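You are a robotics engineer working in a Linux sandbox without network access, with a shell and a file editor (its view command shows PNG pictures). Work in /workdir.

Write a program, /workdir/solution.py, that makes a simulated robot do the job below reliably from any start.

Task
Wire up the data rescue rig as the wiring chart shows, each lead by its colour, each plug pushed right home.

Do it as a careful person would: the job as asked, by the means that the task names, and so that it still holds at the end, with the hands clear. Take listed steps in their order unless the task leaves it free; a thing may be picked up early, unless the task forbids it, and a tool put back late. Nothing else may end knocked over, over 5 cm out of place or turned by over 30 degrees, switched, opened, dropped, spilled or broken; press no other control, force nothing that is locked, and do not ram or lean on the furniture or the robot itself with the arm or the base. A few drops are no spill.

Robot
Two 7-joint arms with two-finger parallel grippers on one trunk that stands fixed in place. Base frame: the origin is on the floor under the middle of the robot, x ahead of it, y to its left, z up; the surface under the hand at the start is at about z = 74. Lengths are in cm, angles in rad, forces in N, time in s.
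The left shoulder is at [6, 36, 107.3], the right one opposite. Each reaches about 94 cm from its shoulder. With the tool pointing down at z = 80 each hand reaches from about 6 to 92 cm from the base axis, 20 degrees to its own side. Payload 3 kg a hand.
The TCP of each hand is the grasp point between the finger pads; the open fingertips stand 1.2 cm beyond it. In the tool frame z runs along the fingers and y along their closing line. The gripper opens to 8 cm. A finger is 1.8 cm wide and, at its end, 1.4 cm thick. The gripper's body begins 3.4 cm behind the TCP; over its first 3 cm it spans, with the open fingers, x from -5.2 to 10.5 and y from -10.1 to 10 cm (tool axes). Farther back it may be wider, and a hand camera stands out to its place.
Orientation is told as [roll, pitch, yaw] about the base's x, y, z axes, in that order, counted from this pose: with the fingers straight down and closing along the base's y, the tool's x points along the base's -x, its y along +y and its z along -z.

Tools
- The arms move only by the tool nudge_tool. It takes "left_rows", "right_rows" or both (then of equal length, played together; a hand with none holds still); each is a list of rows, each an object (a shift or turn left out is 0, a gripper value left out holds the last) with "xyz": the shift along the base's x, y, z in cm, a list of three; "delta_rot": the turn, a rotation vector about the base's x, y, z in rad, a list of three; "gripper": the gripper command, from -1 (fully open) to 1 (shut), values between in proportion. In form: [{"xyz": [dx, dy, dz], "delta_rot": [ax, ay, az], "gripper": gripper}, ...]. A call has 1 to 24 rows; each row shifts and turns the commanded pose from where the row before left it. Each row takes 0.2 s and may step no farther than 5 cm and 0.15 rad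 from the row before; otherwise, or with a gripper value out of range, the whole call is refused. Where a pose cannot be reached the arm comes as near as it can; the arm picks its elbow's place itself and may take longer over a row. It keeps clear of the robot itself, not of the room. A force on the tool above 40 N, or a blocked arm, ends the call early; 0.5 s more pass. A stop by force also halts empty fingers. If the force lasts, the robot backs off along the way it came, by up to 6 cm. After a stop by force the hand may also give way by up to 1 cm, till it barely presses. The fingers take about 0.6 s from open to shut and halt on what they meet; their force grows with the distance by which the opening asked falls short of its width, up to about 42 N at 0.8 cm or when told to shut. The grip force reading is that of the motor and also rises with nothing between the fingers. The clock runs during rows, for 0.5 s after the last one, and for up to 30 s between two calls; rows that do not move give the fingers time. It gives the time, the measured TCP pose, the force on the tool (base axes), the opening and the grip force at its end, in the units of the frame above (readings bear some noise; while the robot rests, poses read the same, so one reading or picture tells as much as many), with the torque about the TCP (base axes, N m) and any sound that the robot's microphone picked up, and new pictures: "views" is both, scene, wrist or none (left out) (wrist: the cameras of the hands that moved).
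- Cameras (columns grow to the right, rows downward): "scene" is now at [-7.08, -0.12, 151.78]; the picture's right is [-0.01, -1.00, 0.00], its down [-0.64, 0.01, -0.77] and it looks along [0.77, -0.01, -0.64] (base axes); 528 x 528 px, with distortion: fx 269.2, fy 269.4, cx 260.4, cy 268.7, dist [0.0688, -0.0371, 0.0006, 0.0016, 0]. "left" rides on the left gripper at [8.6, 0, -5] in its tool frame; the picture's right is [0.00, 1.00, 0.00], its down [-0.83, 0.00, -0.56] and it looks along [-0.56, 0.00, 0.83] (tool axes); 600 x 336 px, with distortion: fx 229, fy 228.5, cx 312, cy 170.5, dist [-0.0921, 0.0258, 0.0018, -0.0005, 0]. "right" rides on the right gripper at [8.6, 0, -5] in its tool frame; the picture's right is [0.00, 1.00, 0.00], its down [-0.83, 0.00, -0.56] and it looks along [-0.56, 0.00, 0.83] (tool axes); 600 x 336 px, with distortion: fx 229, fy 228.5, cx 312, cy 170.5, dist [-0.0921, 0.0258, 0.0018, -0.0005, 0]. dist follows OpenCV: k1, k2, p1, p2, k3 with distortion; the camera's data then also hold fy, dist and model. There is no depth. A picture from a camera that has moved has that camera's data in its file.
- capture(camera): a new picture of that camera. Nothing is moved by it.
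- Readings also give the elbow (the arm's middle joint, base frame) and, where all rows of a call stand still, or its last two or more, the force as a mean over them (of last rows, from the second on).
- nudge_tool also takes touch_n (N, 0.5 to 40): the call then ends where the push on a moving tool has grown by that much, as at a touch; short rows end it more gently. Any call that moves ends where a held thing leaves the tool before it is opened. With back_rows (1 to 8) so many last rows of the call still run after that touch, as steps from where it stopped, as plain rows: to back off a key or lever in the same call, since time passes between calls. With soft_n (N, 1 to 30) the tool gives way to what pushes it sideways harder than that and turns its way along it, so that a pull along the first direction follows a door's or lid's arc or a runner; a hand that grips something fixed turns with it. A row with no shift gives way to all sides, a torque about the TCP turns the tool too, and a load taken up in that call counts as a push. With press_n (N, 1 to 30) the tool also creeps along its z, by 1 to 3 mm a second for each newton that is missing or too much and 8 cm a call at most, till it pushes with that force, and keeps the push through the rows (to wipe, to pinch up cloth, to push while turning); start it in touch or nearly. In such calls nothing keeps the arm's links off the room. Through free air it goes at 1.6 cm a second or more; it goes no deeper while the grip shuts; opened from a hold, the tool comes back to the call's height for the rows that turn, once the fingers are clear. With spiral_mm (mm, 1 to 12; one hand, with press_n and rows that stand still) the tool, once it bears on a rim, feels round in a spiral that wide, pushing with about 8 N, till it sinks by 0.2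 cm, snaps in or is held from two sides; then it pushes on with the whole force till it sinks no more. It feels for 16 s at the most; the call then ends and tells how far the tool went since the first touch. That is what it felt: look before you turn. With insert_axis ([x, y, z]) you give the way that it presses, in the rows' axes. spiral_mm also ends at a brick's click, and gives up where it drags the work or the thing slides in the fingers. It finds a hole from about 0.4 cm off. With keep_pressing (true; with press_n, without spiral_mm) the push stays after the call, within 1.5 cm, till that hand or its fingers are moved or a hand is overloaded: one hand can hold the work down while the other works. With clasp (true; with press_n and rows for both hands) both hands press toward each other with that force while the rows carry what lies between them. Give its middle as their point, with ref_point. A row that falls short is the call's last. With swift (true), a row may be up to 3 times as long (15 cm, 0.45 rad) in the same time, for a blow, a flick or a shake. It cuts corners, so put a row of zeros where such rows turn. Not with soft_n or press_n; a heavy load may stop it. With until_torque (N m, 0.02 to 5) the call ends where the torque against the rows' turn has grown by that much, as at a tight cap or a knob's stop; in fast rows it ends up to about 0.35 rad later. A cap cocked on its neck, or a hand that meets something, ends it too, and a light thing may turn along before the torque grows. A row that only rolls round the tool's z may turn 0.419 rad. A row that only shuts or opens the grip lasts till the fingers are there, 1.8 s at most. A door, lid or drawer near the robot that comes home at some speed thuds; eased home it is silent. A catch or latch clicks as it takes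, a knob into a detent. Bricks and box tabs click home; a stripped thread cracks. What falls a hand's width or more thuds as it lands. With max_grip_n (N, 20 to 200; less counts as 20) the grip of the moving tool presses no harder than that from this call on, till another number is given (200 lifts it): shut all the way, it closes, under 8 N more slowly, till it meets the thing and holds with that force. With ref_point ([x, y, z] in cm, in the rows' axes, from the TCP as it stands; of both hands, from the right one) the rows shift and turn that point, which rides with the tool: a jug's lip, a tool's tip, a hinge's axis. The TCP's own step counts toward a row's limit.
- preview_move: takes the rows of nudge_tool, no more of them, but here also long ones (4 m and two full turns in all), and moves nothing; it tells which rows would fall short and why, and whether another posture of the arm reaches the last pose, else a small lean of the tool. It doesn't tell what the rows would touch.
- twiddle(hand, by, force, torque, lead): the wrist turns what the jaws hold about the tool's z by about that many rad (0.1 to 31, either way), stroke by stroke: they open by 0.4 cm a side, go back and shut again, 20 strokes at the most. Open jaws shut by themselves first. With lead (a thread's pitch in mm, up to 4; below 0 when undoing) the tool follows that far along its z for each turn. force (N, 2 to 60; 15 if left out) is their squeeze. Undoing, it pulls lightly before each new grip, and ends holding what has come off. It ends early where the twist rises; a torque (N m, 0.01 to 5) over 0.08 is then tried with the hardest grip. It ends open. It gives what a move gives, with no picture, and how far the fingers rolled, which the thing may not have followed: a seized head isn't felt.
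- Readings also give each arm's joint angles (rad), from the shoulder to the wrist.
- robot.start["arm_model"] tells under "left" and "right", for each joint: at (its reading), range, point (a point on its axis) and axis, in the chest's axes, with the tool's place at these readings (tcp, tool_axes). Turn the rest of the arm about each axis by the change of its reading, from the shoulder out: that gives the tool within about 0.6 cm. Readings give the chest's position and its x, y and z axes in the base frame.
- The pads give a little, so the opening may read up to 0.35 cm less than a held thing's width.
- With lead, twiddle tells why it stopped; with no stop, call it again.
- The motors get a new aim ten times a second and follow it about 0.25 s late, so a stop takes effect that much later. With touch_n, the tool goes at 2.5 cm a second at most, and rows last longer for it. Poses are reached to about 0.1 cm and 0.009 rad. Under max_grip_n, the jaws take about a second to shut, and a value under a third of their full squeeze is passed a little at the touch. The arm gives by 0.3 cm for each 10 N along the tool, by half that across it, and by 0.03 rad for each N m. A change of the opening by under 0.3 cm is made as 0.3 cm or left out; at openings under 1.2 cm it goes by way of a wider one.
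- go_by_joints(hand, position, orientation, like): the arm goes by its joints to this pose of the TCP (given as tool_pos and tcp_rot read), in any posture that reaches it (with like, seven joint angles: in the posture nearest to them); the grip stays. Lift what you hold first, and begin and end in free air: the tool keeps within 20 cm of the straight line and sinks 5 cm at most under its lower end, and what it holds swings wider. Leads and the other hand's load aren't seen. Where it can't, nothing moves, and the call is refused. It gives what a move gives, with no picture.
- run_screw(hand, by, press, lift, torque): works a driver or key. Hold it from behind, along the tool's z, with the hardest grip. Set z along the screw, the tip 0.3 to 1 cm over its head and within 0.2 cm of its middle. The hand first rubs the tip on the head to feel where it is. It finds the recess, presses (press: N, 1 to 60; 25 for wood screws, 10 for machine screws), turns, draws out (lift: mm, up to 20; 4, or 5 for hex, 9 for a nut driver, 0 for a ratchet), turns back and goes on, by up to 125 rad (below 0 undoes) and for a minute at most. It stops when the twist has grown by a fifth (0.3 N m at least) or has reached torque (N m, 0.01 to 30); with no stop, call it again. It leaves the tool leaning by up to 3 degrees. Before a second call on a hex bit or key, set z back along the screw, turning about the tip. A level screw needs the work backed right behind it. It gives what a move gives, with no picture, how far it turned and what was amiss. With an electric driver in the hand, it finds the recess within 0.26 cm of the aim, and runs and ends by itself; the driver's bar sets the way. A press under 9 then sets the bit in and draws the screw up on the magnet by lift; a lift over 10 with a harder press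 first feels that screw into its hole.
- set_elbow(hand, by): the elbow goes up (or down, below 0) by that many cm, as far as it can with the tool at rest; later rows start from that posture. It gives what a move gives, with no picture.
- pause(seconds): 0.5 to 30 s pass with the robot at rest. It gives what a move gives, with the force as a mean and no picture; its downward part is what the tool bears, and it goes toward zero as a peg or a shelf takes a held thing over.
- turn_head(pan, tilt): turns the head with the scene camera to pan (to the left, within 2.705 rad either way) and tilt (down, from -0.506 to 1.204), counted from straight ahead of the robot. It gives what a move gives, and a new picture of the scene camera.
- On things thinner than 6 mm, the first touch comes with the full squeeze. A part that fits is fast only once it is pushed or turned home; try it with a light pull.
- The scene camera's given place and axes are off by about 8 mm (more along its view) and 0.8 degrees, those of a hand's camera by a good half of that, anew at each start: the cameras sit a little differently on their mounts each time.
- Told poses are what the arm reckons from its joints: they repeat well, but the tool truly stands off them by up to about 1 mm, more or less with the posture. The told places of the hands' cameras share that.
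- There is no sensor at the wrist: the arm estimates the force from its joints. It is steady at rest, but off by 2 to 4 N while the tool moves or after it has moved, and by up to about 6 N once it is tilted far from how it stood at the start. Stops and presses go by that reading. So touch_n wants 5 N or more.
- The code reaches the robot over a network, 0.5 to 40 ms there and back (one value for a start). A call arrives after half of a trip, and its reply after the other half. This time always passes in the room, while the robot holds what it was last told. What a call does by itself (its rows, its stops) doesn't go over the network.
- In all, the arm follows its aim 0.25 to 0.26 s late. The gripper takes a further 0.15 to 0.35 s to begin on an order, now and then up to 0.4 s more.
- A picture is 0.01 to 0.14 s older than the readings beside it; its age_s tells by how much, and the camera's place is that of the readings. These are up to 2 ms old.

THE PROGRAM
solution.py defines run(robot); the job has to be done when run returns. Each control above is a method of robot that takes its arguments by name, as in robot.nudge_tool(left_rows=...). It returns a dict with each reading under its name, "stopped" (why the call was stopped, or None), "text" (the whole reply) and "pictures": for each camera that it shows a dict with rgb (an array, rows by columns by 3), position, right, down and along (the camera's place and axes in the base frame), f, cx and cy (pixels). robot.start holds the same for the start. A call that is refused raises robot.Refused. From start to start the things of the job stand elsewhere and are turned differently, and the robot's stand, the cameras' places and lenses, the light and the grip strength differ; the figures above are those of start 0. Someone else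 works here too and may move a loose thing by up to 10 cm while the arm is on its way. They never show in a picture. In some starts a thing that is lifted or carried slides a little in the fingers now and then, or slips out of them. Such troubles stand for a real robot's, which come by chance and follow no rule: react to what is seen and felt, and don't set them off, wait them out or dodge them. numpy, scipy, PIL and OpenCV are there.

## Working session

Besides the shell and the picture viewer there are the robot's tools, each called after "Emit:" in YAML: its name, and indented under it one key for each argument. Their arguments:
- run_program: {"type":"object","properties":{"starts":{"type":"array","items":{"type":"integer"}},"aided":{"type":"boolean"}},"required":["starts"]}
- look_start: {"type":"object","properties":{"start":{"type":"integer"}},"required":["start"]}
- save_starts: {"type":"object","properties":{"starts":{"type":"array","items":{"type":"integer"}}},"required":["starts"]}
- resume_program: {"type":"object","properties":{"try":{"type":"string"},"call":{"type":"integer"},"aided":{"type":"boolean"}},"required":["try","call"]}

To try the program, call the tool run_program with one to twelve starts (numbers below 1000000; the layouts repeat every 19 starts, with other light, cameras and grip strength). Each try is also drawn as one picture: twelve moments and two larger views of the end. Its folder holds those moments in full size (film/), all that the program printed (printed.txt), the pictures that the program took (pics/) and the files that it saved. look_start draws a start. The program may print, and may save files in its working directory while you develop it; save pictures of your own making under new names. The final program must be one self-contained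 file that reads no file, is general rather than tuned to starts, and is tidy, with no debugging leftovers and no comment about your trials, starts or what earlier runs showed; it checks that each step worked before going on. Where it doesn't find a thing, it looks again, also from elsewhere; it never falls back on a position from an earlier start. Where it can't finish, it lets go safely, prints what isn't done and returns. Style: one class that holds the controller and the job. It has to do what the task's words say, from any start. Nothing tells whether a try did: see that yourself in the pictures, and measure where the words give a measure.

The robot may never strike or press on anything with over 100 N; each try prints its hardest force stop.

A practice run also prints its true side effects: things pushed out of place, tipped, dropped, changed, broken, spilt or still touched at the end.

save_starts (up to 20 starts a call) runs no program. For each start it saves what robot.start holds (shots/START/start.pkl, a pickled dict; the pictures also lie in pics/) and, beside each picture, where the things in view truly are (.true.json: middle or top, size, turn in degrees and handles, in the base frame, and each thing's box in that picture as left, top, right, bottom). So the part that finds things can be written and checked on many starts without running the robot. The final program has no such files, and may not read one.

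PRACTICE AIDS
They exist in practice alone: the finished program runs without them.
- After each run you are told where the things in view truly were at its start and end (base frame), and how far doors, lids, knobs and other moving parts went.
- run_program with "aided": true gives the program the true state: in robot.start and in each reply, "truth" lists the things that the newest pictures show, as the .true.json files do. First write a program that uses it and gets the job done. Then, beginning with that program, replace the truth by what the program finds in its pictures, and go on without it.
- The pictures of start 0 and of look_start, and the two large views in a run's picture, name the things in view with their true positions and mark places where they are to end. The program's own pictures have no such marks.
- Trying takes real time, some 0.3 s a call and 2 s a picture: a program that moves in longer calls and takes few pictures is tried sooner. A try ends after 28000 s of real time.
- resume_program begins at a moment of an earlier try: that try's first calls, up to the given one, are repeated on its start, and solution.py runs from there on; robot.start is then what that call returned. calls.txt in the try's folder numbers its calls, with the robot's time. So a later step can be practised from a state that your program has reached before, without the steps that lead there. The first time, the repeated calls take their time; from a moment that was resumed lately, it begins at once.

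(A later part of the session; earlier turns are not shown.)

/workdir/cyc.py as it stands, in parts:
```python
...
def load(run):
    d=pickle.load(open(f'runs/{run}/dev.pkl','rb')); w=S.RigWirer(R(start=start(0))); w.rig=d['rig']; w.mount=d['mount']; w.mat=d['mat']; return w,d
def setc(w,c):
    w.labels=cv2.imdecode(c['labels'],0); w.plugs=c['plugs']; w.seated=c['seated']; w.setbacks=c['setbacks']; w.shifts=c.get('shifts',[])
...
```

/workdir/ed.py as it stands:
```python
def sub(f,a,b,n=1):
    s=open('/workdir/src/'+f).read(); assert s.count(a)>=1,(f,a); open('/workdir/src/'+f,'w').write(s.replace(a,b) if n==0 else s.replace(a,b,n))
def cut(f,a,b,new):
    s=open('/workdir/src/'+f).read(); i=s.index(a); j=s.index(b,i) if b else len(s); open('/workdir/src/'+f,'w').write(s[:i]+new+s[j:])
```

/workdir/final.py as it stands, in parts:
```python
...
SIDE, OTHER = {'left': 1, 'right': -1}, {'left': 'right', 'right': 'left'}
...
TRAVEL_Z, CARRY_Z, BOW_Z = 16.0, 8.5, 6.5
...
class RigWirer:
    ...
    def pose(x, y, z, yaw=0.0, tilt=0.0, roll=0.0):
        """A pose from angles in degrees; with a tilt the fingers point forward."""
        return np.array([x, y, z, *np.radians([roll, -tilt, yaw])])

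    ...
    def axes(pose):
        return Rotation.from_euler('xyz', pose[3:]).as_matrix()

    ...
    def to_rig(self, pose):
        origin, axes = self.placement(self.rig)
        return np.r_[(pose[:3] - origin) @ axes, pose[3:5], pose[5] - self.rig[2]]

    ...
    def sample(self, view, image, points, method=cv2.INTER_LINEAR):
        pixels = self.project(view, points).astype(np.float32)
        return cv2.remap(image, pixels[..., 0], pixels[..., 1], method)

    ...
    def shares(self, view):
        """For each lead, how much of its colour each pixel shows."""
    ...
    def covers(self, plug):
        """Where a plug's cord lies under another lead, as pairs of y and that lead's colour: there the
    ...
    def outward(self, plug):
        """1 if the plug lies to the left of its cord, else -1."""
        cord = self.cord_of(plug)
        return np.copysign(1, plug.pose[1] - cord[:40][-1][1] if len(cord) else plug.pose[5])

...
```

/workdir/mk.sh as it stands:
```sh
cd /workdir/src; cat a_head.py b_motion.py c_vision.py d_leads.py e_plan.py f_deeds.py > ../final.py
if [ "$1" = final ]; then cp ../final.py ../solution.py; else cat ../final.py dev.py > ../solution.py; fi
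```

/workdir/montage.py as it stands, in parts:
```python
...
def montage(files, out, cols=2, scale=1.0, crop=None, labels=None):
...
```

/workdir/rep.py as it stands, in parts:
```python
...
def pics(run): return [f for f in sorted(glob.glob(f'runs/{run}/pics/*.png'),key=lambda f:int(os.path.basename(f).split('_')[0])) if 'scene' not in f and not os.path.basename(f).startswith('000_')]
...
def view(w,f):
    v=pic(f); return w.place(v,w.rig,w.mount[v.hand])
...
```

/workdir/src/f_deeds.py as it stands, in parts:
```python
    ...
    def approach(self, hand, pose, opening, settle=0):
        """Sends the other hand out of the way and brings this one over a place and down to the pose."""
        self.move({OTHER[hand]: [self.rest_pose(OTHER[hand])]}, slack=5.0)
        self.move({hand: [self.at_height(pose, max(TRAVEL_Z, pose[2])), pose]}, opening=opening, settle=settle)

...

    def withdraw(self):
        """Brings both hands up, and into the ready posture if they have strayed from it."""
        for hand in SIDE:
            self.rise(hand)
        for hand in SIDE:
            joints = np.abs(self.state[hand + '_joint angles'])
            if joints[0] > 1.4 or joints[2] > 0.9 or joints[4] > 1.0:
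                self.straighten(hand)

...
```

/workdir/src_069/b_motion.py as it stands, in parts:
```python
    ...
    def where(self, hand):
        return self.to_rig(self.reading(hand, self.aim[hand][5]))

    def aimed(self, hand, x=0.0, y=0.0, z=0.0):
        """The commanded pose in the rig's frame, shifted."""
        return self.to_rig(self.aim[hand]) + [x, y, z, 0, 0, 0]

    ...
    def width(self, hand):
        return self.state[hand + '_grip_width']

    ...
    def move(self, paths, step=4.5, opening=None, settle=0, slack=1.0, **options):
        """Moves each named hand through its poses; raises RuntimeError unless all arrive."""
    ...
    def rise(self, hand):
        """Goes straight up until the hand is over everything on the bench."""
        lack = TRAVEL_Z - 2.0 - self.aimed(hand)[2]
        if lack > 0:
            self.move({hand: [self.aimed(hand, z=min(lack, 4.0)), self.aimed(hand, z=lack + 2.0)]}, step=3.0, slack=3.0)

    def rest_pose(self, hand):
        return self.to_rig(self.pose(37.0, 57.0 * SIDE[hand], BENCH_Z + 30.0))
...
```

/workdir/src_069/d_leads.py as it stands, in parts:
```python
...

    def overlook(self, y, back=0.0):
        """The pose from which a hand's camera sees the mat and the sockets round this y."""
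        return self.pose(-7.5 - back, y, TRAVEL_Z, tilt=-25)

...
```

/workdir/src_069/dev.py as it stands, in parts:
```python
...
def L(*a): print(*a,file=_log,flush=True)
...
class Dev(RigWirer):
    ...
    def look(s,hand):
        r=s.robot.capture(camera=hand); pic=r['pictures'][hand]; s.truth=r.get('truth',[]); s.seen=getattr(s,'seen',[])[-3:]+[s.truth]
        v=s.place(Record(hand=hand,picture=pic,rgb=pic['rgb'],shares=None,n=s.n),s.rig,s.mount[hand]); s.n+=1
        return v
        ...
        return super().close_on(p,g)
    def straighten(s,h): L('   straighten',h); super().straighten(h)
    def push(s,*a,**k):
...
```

View /workdir/v/a.png

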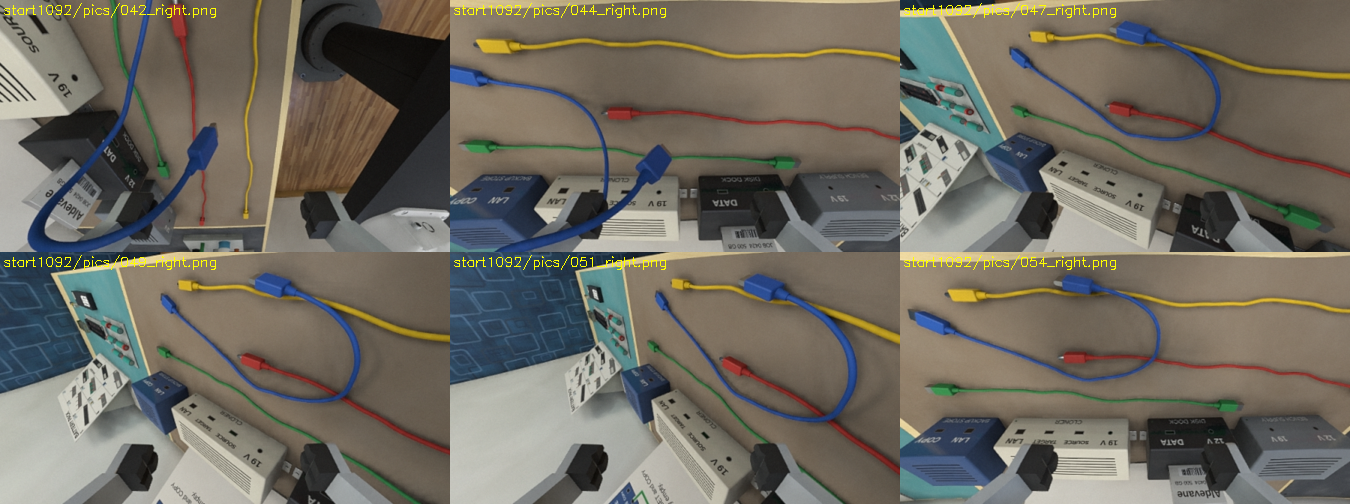

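```bash
cd /workdir; sed -n 1,30p cyc.py | cut -c1-200; cat ed.py; cat mkres2.py | cut -c1-220; ls runs/068_start1039 | head
```

```text
import sys,pickle,cv2,numpy as np
from rep import *
def load(run):
    d=pickle.load(open(f'runs/{run}/dev.pkl','rb')); w=S.RigWirer(R(start=start(0))); w.rig=d['rig']; w.mount=d['mount']; w.mat=d['mat']; return w,d
def setc(w,c):
    w.labels=cv2.imdecode(c['labels'],0); w.plugs=c['plugs']; w.seated=c['seated']; w.setbacks=c['setbacks']; w.shifts=c.get('shifts',[])
if __name__=='__main__':
    run=sys.argv[1]; w,d=load(run); a=int(sys.argv[2]) if len(sys.argv)>2 else 0; b=int(sys.argv[3]) if len(sys.argv)>3 else 99
    ims=[];lab=[]
    for i,c in list(enumerate(d['cycles']))[a:b]:
        setc(w,c); ims.append(drawplan(w,drawmap(w),c['plan'])[40:]); p=c['plan']; lab.append(f'{i} '+(f'{p.deed} {p.plug.colour}' if p else ''))
    montage(ims,'v/cyc.png',cols=3,scale=0.55,labels=lab)
def sub(f,a,b,n=1):
    s=open('/workdir/src/'+f).read(); assert s.count(a)>=1,(f,a); open('/workdir/src/'+f,'w').write(s.replace(a,b) if n==0 else s.replace(a,b,n))
def cut(f,a,b,new):
    s=open('/workdir/src/'+f).read(); i=s.index(a); j=s.index(b,i) if b else len(s); open('/workdir/src/'+f,'w').write(s[:i]+new+s[j:])
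# mkres2.py ncycles RUN:CYCLE ... : one solution.py for several resumes, told apart by the clock
import sys,pickle
n=int(sys.argv[1]); states={}
for a in sys.argv[2:]:
    run,c=a.split(':'); c=int(c)
    d=pickle.load(open(f'runs/{run}/dev.pkl','rb')); cy=d['cycles'][c]
    t=[float(l.split()[3]) for l in open(f'runs/{run}/log.txt') if l.startswith(f'CYCLE {c} ')][0]
    call=[l.split() for l in open(f'runs/{run}/calls.txt') if float(l.split()[1])<t+0.1][-1]
    print(run,c,call)
    states[t]=(d['rig'].tolist(),{k:v.tolist() for k,v in d['mount'].items()},{k:v.tolist() for k,v in d['mat'].items()},{k:v.colour for k,v in cy['seated'].items()})
extra=f'''
def _cal(s):
    S={states}
    rig,mount,mat,seated=S[min(S,key=lambda t:abs(t-s.state['time']))]
    s.rig=np.array(rig); s.mount={{k:np.array(v) for k,v in mount.items()}}; s.mat={{k:np.array(v,np.float32) for k,v in mat.items()}}
    s.seated={{k:Record(colour=v,snapped=True,first=None,pushes=0,pressed=False,loose=False) for k,v in seated.items()}}
    return True
Dev.calibrate=_cal
_st=Dev.step
Dev.step=lambda s: s.cyc<{n} and _st(s)
'''
open('solution.py','w').write(open('final.py').read()+open('src/dev.py').read()+extra)
calls.txt
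dev.pkl
film
film.png
log.txt
pics
printed.txt
solution.py
```

```bash
cd /workdir; sed -n 1,25p rep.py | cut -c1-220; python - <<'E'
from ed import *
sub('d_leads.py',"    def overlook(self, y, back=0.0):",'''    def draped(self, view, pose, opening):
        """For the left and the right finger, the part that is hidden by a lead. In the view of a
        raised hand's own camera, only a lead that hangs on a finger can hide it."""
        share = np.max(list(self.shares(view).values()), 0)
        across, z = np.meshgrid(np.linspace(-1, 1, 12), np.linspace(-0.9, 1.9, 24))
        inner = np.stack([0.7 * across, 0.1 + (z > 0.7) * (0.7 + 0.6 * (z - 0.7)), z], -1)
        front = np.stack([np.full_like(z, -0.8), (inner[..., 1] + 1.15 + 0.6 * np.maximum(z - 0.7, 0)) / 2, z], -1)
        fingers = [(np.vstack([inner, front]) + [0, opening / 2, 0]) * [1, side, 1] for side in (1, -1)]
        return [np.mean(self.sample(view, share, pose[:3] + points @ self.axes(pose).T) > 0.6) for points in fingers]

    def overlook(self, y, back=0.0):''')
E
bash mk.sh
cat > t60.py <<'E'
from cyc import *
import glob,os
from scipy.spatial.transform import Rotation as Ro
def handpose(w,v):
    # hand pose (rig frame) from the told camera
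    p=v.picture; told=np.array([p['right'],p['down'],p['along']],float)
    C=np.array([[0,1,0],[0.83,0,0.56],[0.56,0,-0.83]]); C/=np.linalg.norm(C,axis=1,keepdims=True)
    A=told.T@C
    pos=np.array(p['position'])-A@[-8.6,0,5]
    return w.to_rig(np.r_[pos,Ro.from_matrix(A).as_euler('xyz')])
if __name__=='__main__':
  out=[]
  for r in sorted(sum([glob.glob(f'runs/{a}_*') for a in sys.argv[1:]],[])):
    run=r[5:]
    if not os.path.exists(r+'/dev.pkl'): continue
    w,d=load(run); F=pics(run); best=[]
    for i,c in enumerate(d['cycles']):
        for n in range(c['pic'],c['pic']+4):
            v=view(w,F[n]); s=w.draped(v,handpose(w,v),8.0); best.append((round(float(max(s)),3),i,n))
    best.sort(reverse=True); out.append((best[0][0],run,best[:3]))
  for o in sorted(out,reverse=True)[:14]: print(o)
E
time python t60.py 052 068
```

```text
import glob,json,cv2,numpy as np,os,sys,pickle
from types import SimpleNamespace as R
import final as S
from geo import start
from montage import montage
np.set_printoptions(precision=3,suppress=True,linewidth=170)
def pic(f):
    p=json.load(open(f[:-4]+'.json')); p['rgb']=np.ascontiguousarray(cv2.imread(f)[:,:,::-1]); h='left' if 'left' in os.path.basename(f) else 'right'
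    return R(hand=h,picture=p,rgb=p['rgb'],shares=None,file=f)
def pics(run): return [f for f in sorted(glob.glob(f'runs/{run}/pics/*.png'),key=lambda f:int(os.path.basename(f).split('_')[0])) if 'scene' not in f and not os.path.basename(f).startswith('000_')]
def wirer(run):
    w=S.RigWirer(R(start=start(0))); F=pics(run)
    w.rig=w.find_rig([pic(f) for f in F[:2]]); V=[pic(f) for f in F[2:10]]; assert w.fit_rig(V)
    return w,F,V
def view(w,f):
    v=pic(f); return w.place(v,w.rig,w.mount[v.hand])
PAL=np.array([(70,70,70),(0,0,255),(0,220,255),(255,120,0),(0,200,0)],np.uint8)
def px(p): return (int((S.MAP_Y[1]-p[1])/S.MAP_CELL),int((S.MAP_X[1]-p[0])/S.MAP_CELL))
def drawmap(w):
    im=np.ascontiguousarray(PAL[w.labels][::-1,::-1])
    for lo,hi,_,_ in S.DEVICES: cv2.rectangle(im,px((0,lo)),px((9,hi)),(200,200,200))
    cv2.line(im,px((S.BENCH_EDGE,-50)),px((S.BENCH_EDGE,50)),(150,150,150))
    for p in w.plugs:
        cv2.arrowedLine(im,px(p.pose[:2]),px(p.pose[:2]+3*w.heading(p.pose[5])),(255,255,255),1)
    return im
(0.226, '052_start1011', [(0.226, 26, 134), (0.089, 26, 136), (0.0, 68, 320)])
(0.01, '052_start1005', [(0.01, 7, 51), (0.01, 6, 45), (0.01, 5, 41)])
(0.0, '068_start1040', [(0.0, 12, 88), (0.0, 12, 87), (0.0, 12, 86)])
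(0.0, '068_start1039', [(0.0, 16, 105), (0.0, 16, 104), (0.0, 16, 103)])
(0.0, '068_start1038', [(0.0, 14, 97), (0.0, 14, 96), (0.0, 14, 95)])
(0.0, '068_start1036', [(0.0, 15, 101), (0.0, 15, 100), (0.0, 15, 99)])
(0.0, '068_start1035', [(0.0, 12, 88), (0.0, 12, 87), (0.0, 12, 86)])
(0.0, '068_start1034', [(0.0, 14, 101), (0.0, 14, 100), (0.0, 14, 99)])
(0.0, '068_start1033', [(0.0, 11, 84), (0.0, 11, 83), (0.0, 11, 82)])
(0.0, '068_start1032', [(0.0, 12, 89), (0.0, 12, 88), (0.0, 12, 87)])
(0.0, '068_start1031', [(0.0, 11, 86), (0.0, 11, 85), (0.0, 11, 84)])
(0.0, '068_start1029', [(0.0, 14, 97), (0.0, 14, 96), (0.0, 14, 95)])
(0.0, '068_start1028', [(0.0, 13, 94), (0.0, 13, 93), (0.0, 13, 92)])
(0.0, '068_start1027', [(0.0, 15, 102), (0.0, 15, 101), (0.0, 15, 100)])
real	1m54.286s
user	1m47.221s
sys	0m5.313s
```

```bash
cd /workdir; (python t60.py 025 035 050 > o1.txt 2>&1 &); python t60.py 051 055 > o2.txt 2>&1; sleep 45; cat o1.txt o2.txt | cut -c1-150; python - <<'E'
from cyc import *
F=pics('052_start1011')
montage([F[n] for n in (128,130,133,134,135,136)],'v/a.png',cols=3,scale=0.75)
E
awk '/^CYCLE 25 /,/^CYCLE 26 /' runs/052_start1011/log.txt | grep -v "fit pic" | cut -c1-200 | head -20
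```

```text
(0.005, '055_start1016', [(0.005, 5, 36), (0.005, 4, 34), (0.003, 6, 42)])
(0.0, '055_start1049', [(0.0, 13, 89), (0.0, 13, 88), (0.0, 13, 87)])
(0.0, '055_start1030', [(0.0, 13, 85), (0.0, 13, 84), (0.0, 13, 83)])
(0.0, '055_start1026', [(0.0, 12, 81), (0.0, 12, 80), (0.0, 12, 79)])
(0.0, '055_start1024', [(0.0, 11, 83), (0.0, 11, 82), (0.0, 11, 81)])
(0.0, '055_start1020', [(0.0, 20, 114), (0.0, 20, 113), (0.0, 20, 112)])
(0.0, '055_start1018', [(0.0, 13, 85), (0.0, 13, 84), (0.0, 13, 83)])
(0.0, '055_start1017', [(0.0, 13, 85), (0.0, 13, 84), (0.0, 13, 83)])
(0.0, '055_start1015', [(0.0, 14, 89), (0.0, 14, 88), (0.0, 14, 87)])
(0.0, '055_start1014', [(0.0, 11, 77), (0.0, 11, 76), (0.0, 11, 75)])
(0.0, '055_start1013', [(0.0, 15, 100), (0.0, 15, 99), (0.0, 15, 98)])
(0.0, '055_start1012', [(0.0, 11, 77), (0.0, 11, 76), (0.0, 11, 75)])
(0.0, '051_start156', [(0.0, 12, 81), (0.0, 12, 80), (0.0, 12, 79)])
(0.0, '051_start153', [(0.0, 13, 91), (0.0, 13, 90), (0.0, 13, 89)])
CYCLE 25 t 929.4 pic 129 cpu 0.4 seats r-0.10 b-0.11 r0.05 g-0.01 g-0.10
  plugs [('y', -3.2, 24.5, 4.1, 0.0, 0.15), ('b', -14.0, 7.0, 17.8, 0.0, 0.11)]
  PLAN carry yellow [ -23.47   17.75    0.6     0.      0.   -116.72] cost 18.3 {'hand': 'left', 'pose': array([-12.85,  23.11,   1.31,   0.  ,  -4.  ,  11.12]), 'opening': 1.5, 'width': 0.4, 'path': 
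     932.5 right [-26.53 -62.01  30.03  -0.11   0.4    0.19] lag [ 0.03 -0.02 -0.03] F [ 1. -1.  1.] 7.99 [-0.2 -0.5 -0.4  2.6 -0.2  1.  -0.4]  
     934.4 left [-12.9   23.02   9.95  -0.17  -4.01  10.97] lag [0.05 0.1  0.05] F [-0. -3.  2.] 1.5 [ 0.3  0.2 -0.1  2.6  0.   0.3  0.4]  
     935.7 left [-12.83  23.     3.88  -0.17  -4.01  10.97] lag [-0.02  0.12  0.03] F [ 1. -2.  2.] 1.5 [ 0.3  0.4 -0.1  2.6  0.1  0.1  0.3]  
     938.3 left [-12.85  23.15   1.34  -0.17  -4.01  10.97] lag [-0.01  0.08 -0.  ] F [ 1. -0.  3.] 1.5 [ 0.3  0.5 -0.1  2.5  0.1  0.1  0.3]  
     grip left 0.24 39.8  
     950.8 left [-6.52 21.45  1.61 -0.11 -3.9  12.51] lag [ 0.01  0.09 -0.  ] F [ 0. -1.  1.] 0.22 [ 0.3  0.5 -0.1  2.3  0.1  0.2  0.3]  
     grip left 1.82 0.1  
     953.6 left [-6.55 21.44 16.02 -0.11 -3.9  12.51] lag [ 0.04  0.1  -0.02] F [ 0. -2. -0.] 1.82 [ 0.4  0.2 -0.2  2.4  0.   0.5  0.4]  
CYCLE 26 t 958.8 pic 134 cpu 0.5 seats r0.04 b-0.09 r0.01 g0.02 g-0.09
```

View /workdir/v/a.png

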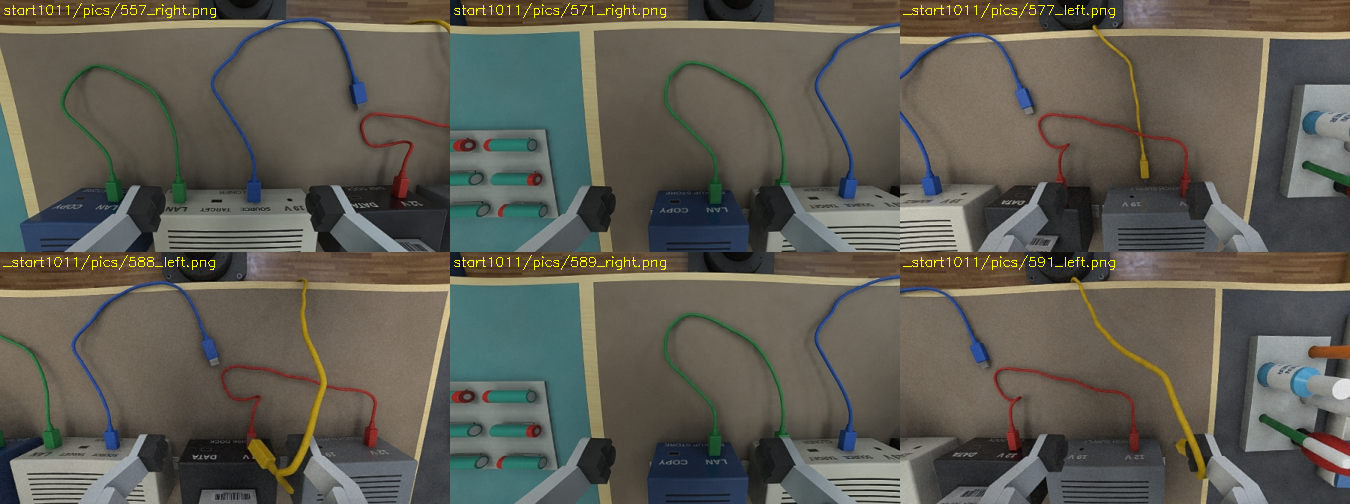

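```bash
cd /workdir; cat o1.txt | cut -c1-150 | head -5; python - <<'E'
from ed import *
cut('f_deeds.py','    def withdraw(self):','        for hand in SIDE:\n            joints','''    def tip_off(self, hand):
        """Looks whether a lead hangs on a finger of a raised hand, and tips it off low over the mat."""
        for _ in range(3):
            self.move({hand: [self.aimed(hand)]}, opening=8.0, settle=3)
            left, right = self.draped(self.look(hand), self.where(hand), self.width(hand))
            if max(left, right) < 0.035:
                return
            side, y = np.sign(left - right), np.clip(self.aimed(hand)[1], -22.0, 22.0)
            self.approach(hand, self.pose(-11.0, y, 10.5), 8.0)
            self.move({hand: [self.pose(-11.0, y, 10.5, roll=50 * side)]}, settle=3)
            self.move({hand: [self.pose(-11.0, y + 5.0 * side, TRAVEL_Z, roll=50 * side),
                              self.pose(-11.0, y, TRAVEL_Z)]}, step=2.0)

    def withdraw(self):
        """Brings both hands up empty, and into the ready posture if they have strayed from it."""
        for hand in SIDE:
            if self.rise(hand) and hand in self.mat:
                self.tip_off(hand)
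''')
sub('b_motion.py','''        """Goes straight up until the hand is over everything on the bench."""''','''        """Goes straight up until the hand is over everything on the bench; False if it already is."""''')
sub('b_motion.py','''step=3.0, slack=3.0)
''','''step=3.0, slack=3.0)
        return lack > 0
''')
sub('dev.py',"    def straighten(s,h):","""    def draped(s,v,p,o):
        r=super().draped(v,p,o); L('   draped',v.n,np.round(r,3),o)
        if max(r)>0.015: s.story.append('D%.2f'%max(r))
        return r
    def straighten(s,h):""")
E
bash mk.sh
cat > t61.py <<'E'
from cyc import *
import glob,os
for r in sorted(sum([glob.glob(f'runs/{a}_*') for a in sys.argv[1:]],[])):
    run=r[5:]
    if not os.path.exists(r+'/dev.pkl'): continue
    w,d=load(run); story=open(r+'/printed.txt').read().strip().splitlines()[-1].split()
    for i,c in enumerate(d['cycles']):
        p=c['plan']
        if p is None or p.deed!='carry': continue
        setc(w,c); side=w.outward(p.plug); inward=(p.pose[1]-p.path[-1][1])*side
        anch={s.colour for s in w.seated.values()}
        cross={(col[0]+('A' if col in anch else 'l')) for y,col in w.covers(p.plug) if (y-p.path[-1][1])*(y-p.pose[1])<0}
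        if inward>6 or cross:
            nxt=[s for s in story if ':' in s and int(s.split(':')[0])>=i and s.split('-')[1][0]==p.plug.colour[0]]
            print(run,int(run.split('start')[1])%19,i,p.plug.colour,'anch' if p.plug.colour in anch else 'free','inward %.0f'%inward,sorted(cross),' '.join(nxt[:4]))
E
python t61.py 050 051 052 055 068 | sort -k2,2n | cut -c1-130
```

```text
052_start1007 0 6 blue anch inward 8 [] 6:c-b 7:g-b.
050_start134 1 7 red anch inward 6 [] 7:c-r 8:g-r.
068_start1027 1 10 blue free inward 11 [] 10:c-b 11:d-b. 12:r-b 13:c-b
068_start1027 1 13 blue anch inward 11 [] 13:c-b 14:g-b.
051_start117 3 10 red anch inward 17 [] 10:c-r 11:c-r 12:g-r.
052_start1010 3 10 red anch inward 17 [] 10:c-r 11:g-r.
068_start1029 3 10 red anch inward 16 [] 10:c-r 11:c-r 12:c-r 13:g-r.
068_start1029 3 12 red anch inward 6 [] 12:c-r 13:g-r.
050_start137 4 2 red anch inward 8 [] 2:c-r 4:g-r.
052_start1011 4 20 yellow anch inward 10 [] 20:c-y! 21:c-y! 22:c-y! 23:c-y!
052_start1011 4 21 yellow anch inward 13 [] 21:c-y! 22:c-y! 23:c-y! 24:c-y!
052_start1011 4 22 yellow anch inward 6 [] 22:c-y! 23:c-y! 24:c-y! 25:c-y
052_start1011 4 24 yellow anch inward 14 [] 24:c-y! 25:c-y 27:c-y 28:c-y
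052_start1011 4 57 yellow anch inward 15 [] 57:c-y! 58:c-y 59:c-y! 60:c-y!
052_start1011 4 59 yellow free inward 7 [] 59:c-y! 60:c-y! 61:c-y 62:c-y
052_start1011 4 61 yellow free inward 11 [] 61:c-y 62:c-y 63:c-y! 64:c-y
055_start1030 4 2 red anch inward 9 [] 2:c-r 4:g-r.
055_start1049 4 11 blue anch inward 6 [] 11:c-b! 12:g-b.
050_start82 6 10 green anch inward 6 [] 10:c-g 11:g-g.
050_start82 6 6 blue anch inward 7 [] 6:c-b 7:g-b.
055_start1013 6 10 green anch inward 9 [] 10:c-g! 11:g-g.
055_start1013 6 6 blue anch inward 9 [] 6:c-b 7:g-b.
068_start1032 6 6 blue anch inward 7 [] 6:c-b 7:g-b.
068_start1034 8 8 blue anch inward 16 [] 8:c-b 9:g-b.
051_start123 9 0 blue free inward 9 ['rl'] 0:c-b 3:g-b. 4:g-bT0.99.
055_start1016 9 0 blue free inward 9 ['rl'] 0:c-b 6:c-b 7:d-b. 12:r-b
055_start1016 9 14 blue anch inward 8 [] 14:c-b 15:c-b 16:c-b 17:g-b.!
068_start1035 9 0 blue free inward 9 ['rl'] 0:c-b 4:g-bT1.03. 5:g-b.
050_start86 10 3 yellow free inward 14 [] 3:c-y 4:d-y. 5:g-y.
050_start86 10 9 green anch inward 11 [] 9:c-g 10:g-g.
055_start1017 10 11 yellow anch inward 7 [] 11:c-y 12:g-y.
055_start1017 10 9 green anch inward 13 [] 9:c-g 10:g-g.
068_start1036 10 11 green anch inward 17 [] 11:c-g 13:c-g 14:g-g.
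050_start87 11 11 yellow anch inward 16 [] 11:c-y 12:g-y.
055_start1018 11 11 yellow anch inward 16 [] 11:c-y 12:g-y.
055_start1018 11 9 green anch inward 6 [] 9:c-g 10:g-g.
050_start88 12 1 green anch inward 6 [] 1:c-g 2:g-g.
050_start88 12 10 blue free inward 7 [] 10:c-b 11:d-b. 12:g-b! 13:c-b
050_start88 12 7 red anch inward 6 [] 7:c-r 8:g-r.
051_start107 12 14 blue anch inward 11 [] 14:c-b 15:g-b.
052_start1000 12 13 blue free inward 11 [] 13:c-b! 14:r-b 15:r-b 16:d-bT1.91.
052_start1000 12 17 blue anch inward 8 [] 17:c-b 18:g-b.
052_start1000 12 2 red anch inward 6 [] 2:c-r 3:c-r 4:c-r 9:c-r
052_start1000 12 6 green anch inward 12 [] 6:c-g 8:g-g.
068_start1038 12 1 green anch inward 6 [] 1:c-g 2:g-g.
068_start1038 12 10 blue free inward 6 [] 10:c-b 11:d-b. 12:c-b 13:g-b.
068_start1038 12 7 red anch inward 6 [] 7:c-r 8:g-r.
051_start127 13 6 green anch inward 9 [] 6:c-g! 14:g-g.
052_start1001 13 5 green anch inward 9 [] 5:c-g! 6:c-g! 8:c-g! 15:g-g.
052_start1001 13 6 green anch inward 9 [] 6:c-g! 8:c-g! 15:g-g.
052_start1001 13 8 green anch inward 9 [] 8:c-g! 15:g-g.
055_start1020 13 12 yellow anch inward 7 [] 12:c-y 13:g-y.
055_start1020 13 18 blue anch inward 8 [] 18:c-b 19:g-b.
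068_start1039 13 6 green anch inward 9 [] 6:c-g! 15:g-g.
050_start91 15 4 yellow anch inward 10 [] 4:c-y 5:g-y.
052_start1003 15 4 yellow anch inward 9 [] 4:c-y 5:g-y.
050_start92 16 13 red anch inward 11 [] 13:c-r 14:g-r.
052_start1004 16 11 green anch inward 20 [] 11:c-g 12:g-gx.
051_start132 18 15 yellow anch inward 7 [] 15:c-y 16:g-y.
051_start132 18 9 red anch inward 17 [] 9:c-r 10:c-r 11:g-r.
052_start1006 18 15 red anch inward 19 [] 15:c-r 16:g-r.
052_start1006 18 6 green anch inward 6 [] 6:c-g 7:g-g.
```

```bash
cd /workdir && ls && cat mk.sh && wc -l src/*.py
```

```text
ba0.pkl
ba0.py
base_x.py
body.py
cyc.py
e1.py
ed.py
final.py
final_069.py
final_074.py
geo.py
last.py
lay.py
log.txt
mk.sh
mkres.py
mkres2.py
montage.py
o1.txt
o2.txt
old_final.py
pics
pr.sh
rect.py
rep.py
runs
seg.sh
shots
snaps.py
solution.py
src
src_016
src_025
src_035
src_050
src_052
src_066
src_069
src_haul
start0
t1.py
t10.py
t11.py
t12.py
t13.py
t14.py
t15.py
t16.py
t17.py
t18.py
t19.py
t2.py
t20.py
t21.py
t22.py
t23.py
t24.py
t25.py
t26.py
t27.py
t28.pkl
t28.py
t29.py
t3.py
t30.py
t31.py
t32.py
t4.py
t40.py
t41.py
t42.py
t43.py
t5.py
t50.py
t6.py
t60.py
t61.py
t7.py
t8.py
t9.py
v
x1.py
x2.py
x3.py
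cd /workdir/src; cat a_head.py b_motion.py c_vision.py d_leads.py e_plan.py f_deeds.py > ../final.py
if [ "$1" = final ]; then cp ../final.py ../solution.py; else cat ../final.py dev.py > ../solution.py; fi
   85 src/a_head.py
  137 src/b_motion.py
  160 src/c_vision.py
  305 src/d_leads.py
   74 src/dev.py
    9 src/dev1.py
  368 src/e_plan.py
  370 src/f_deeds.py
 1508 total
```

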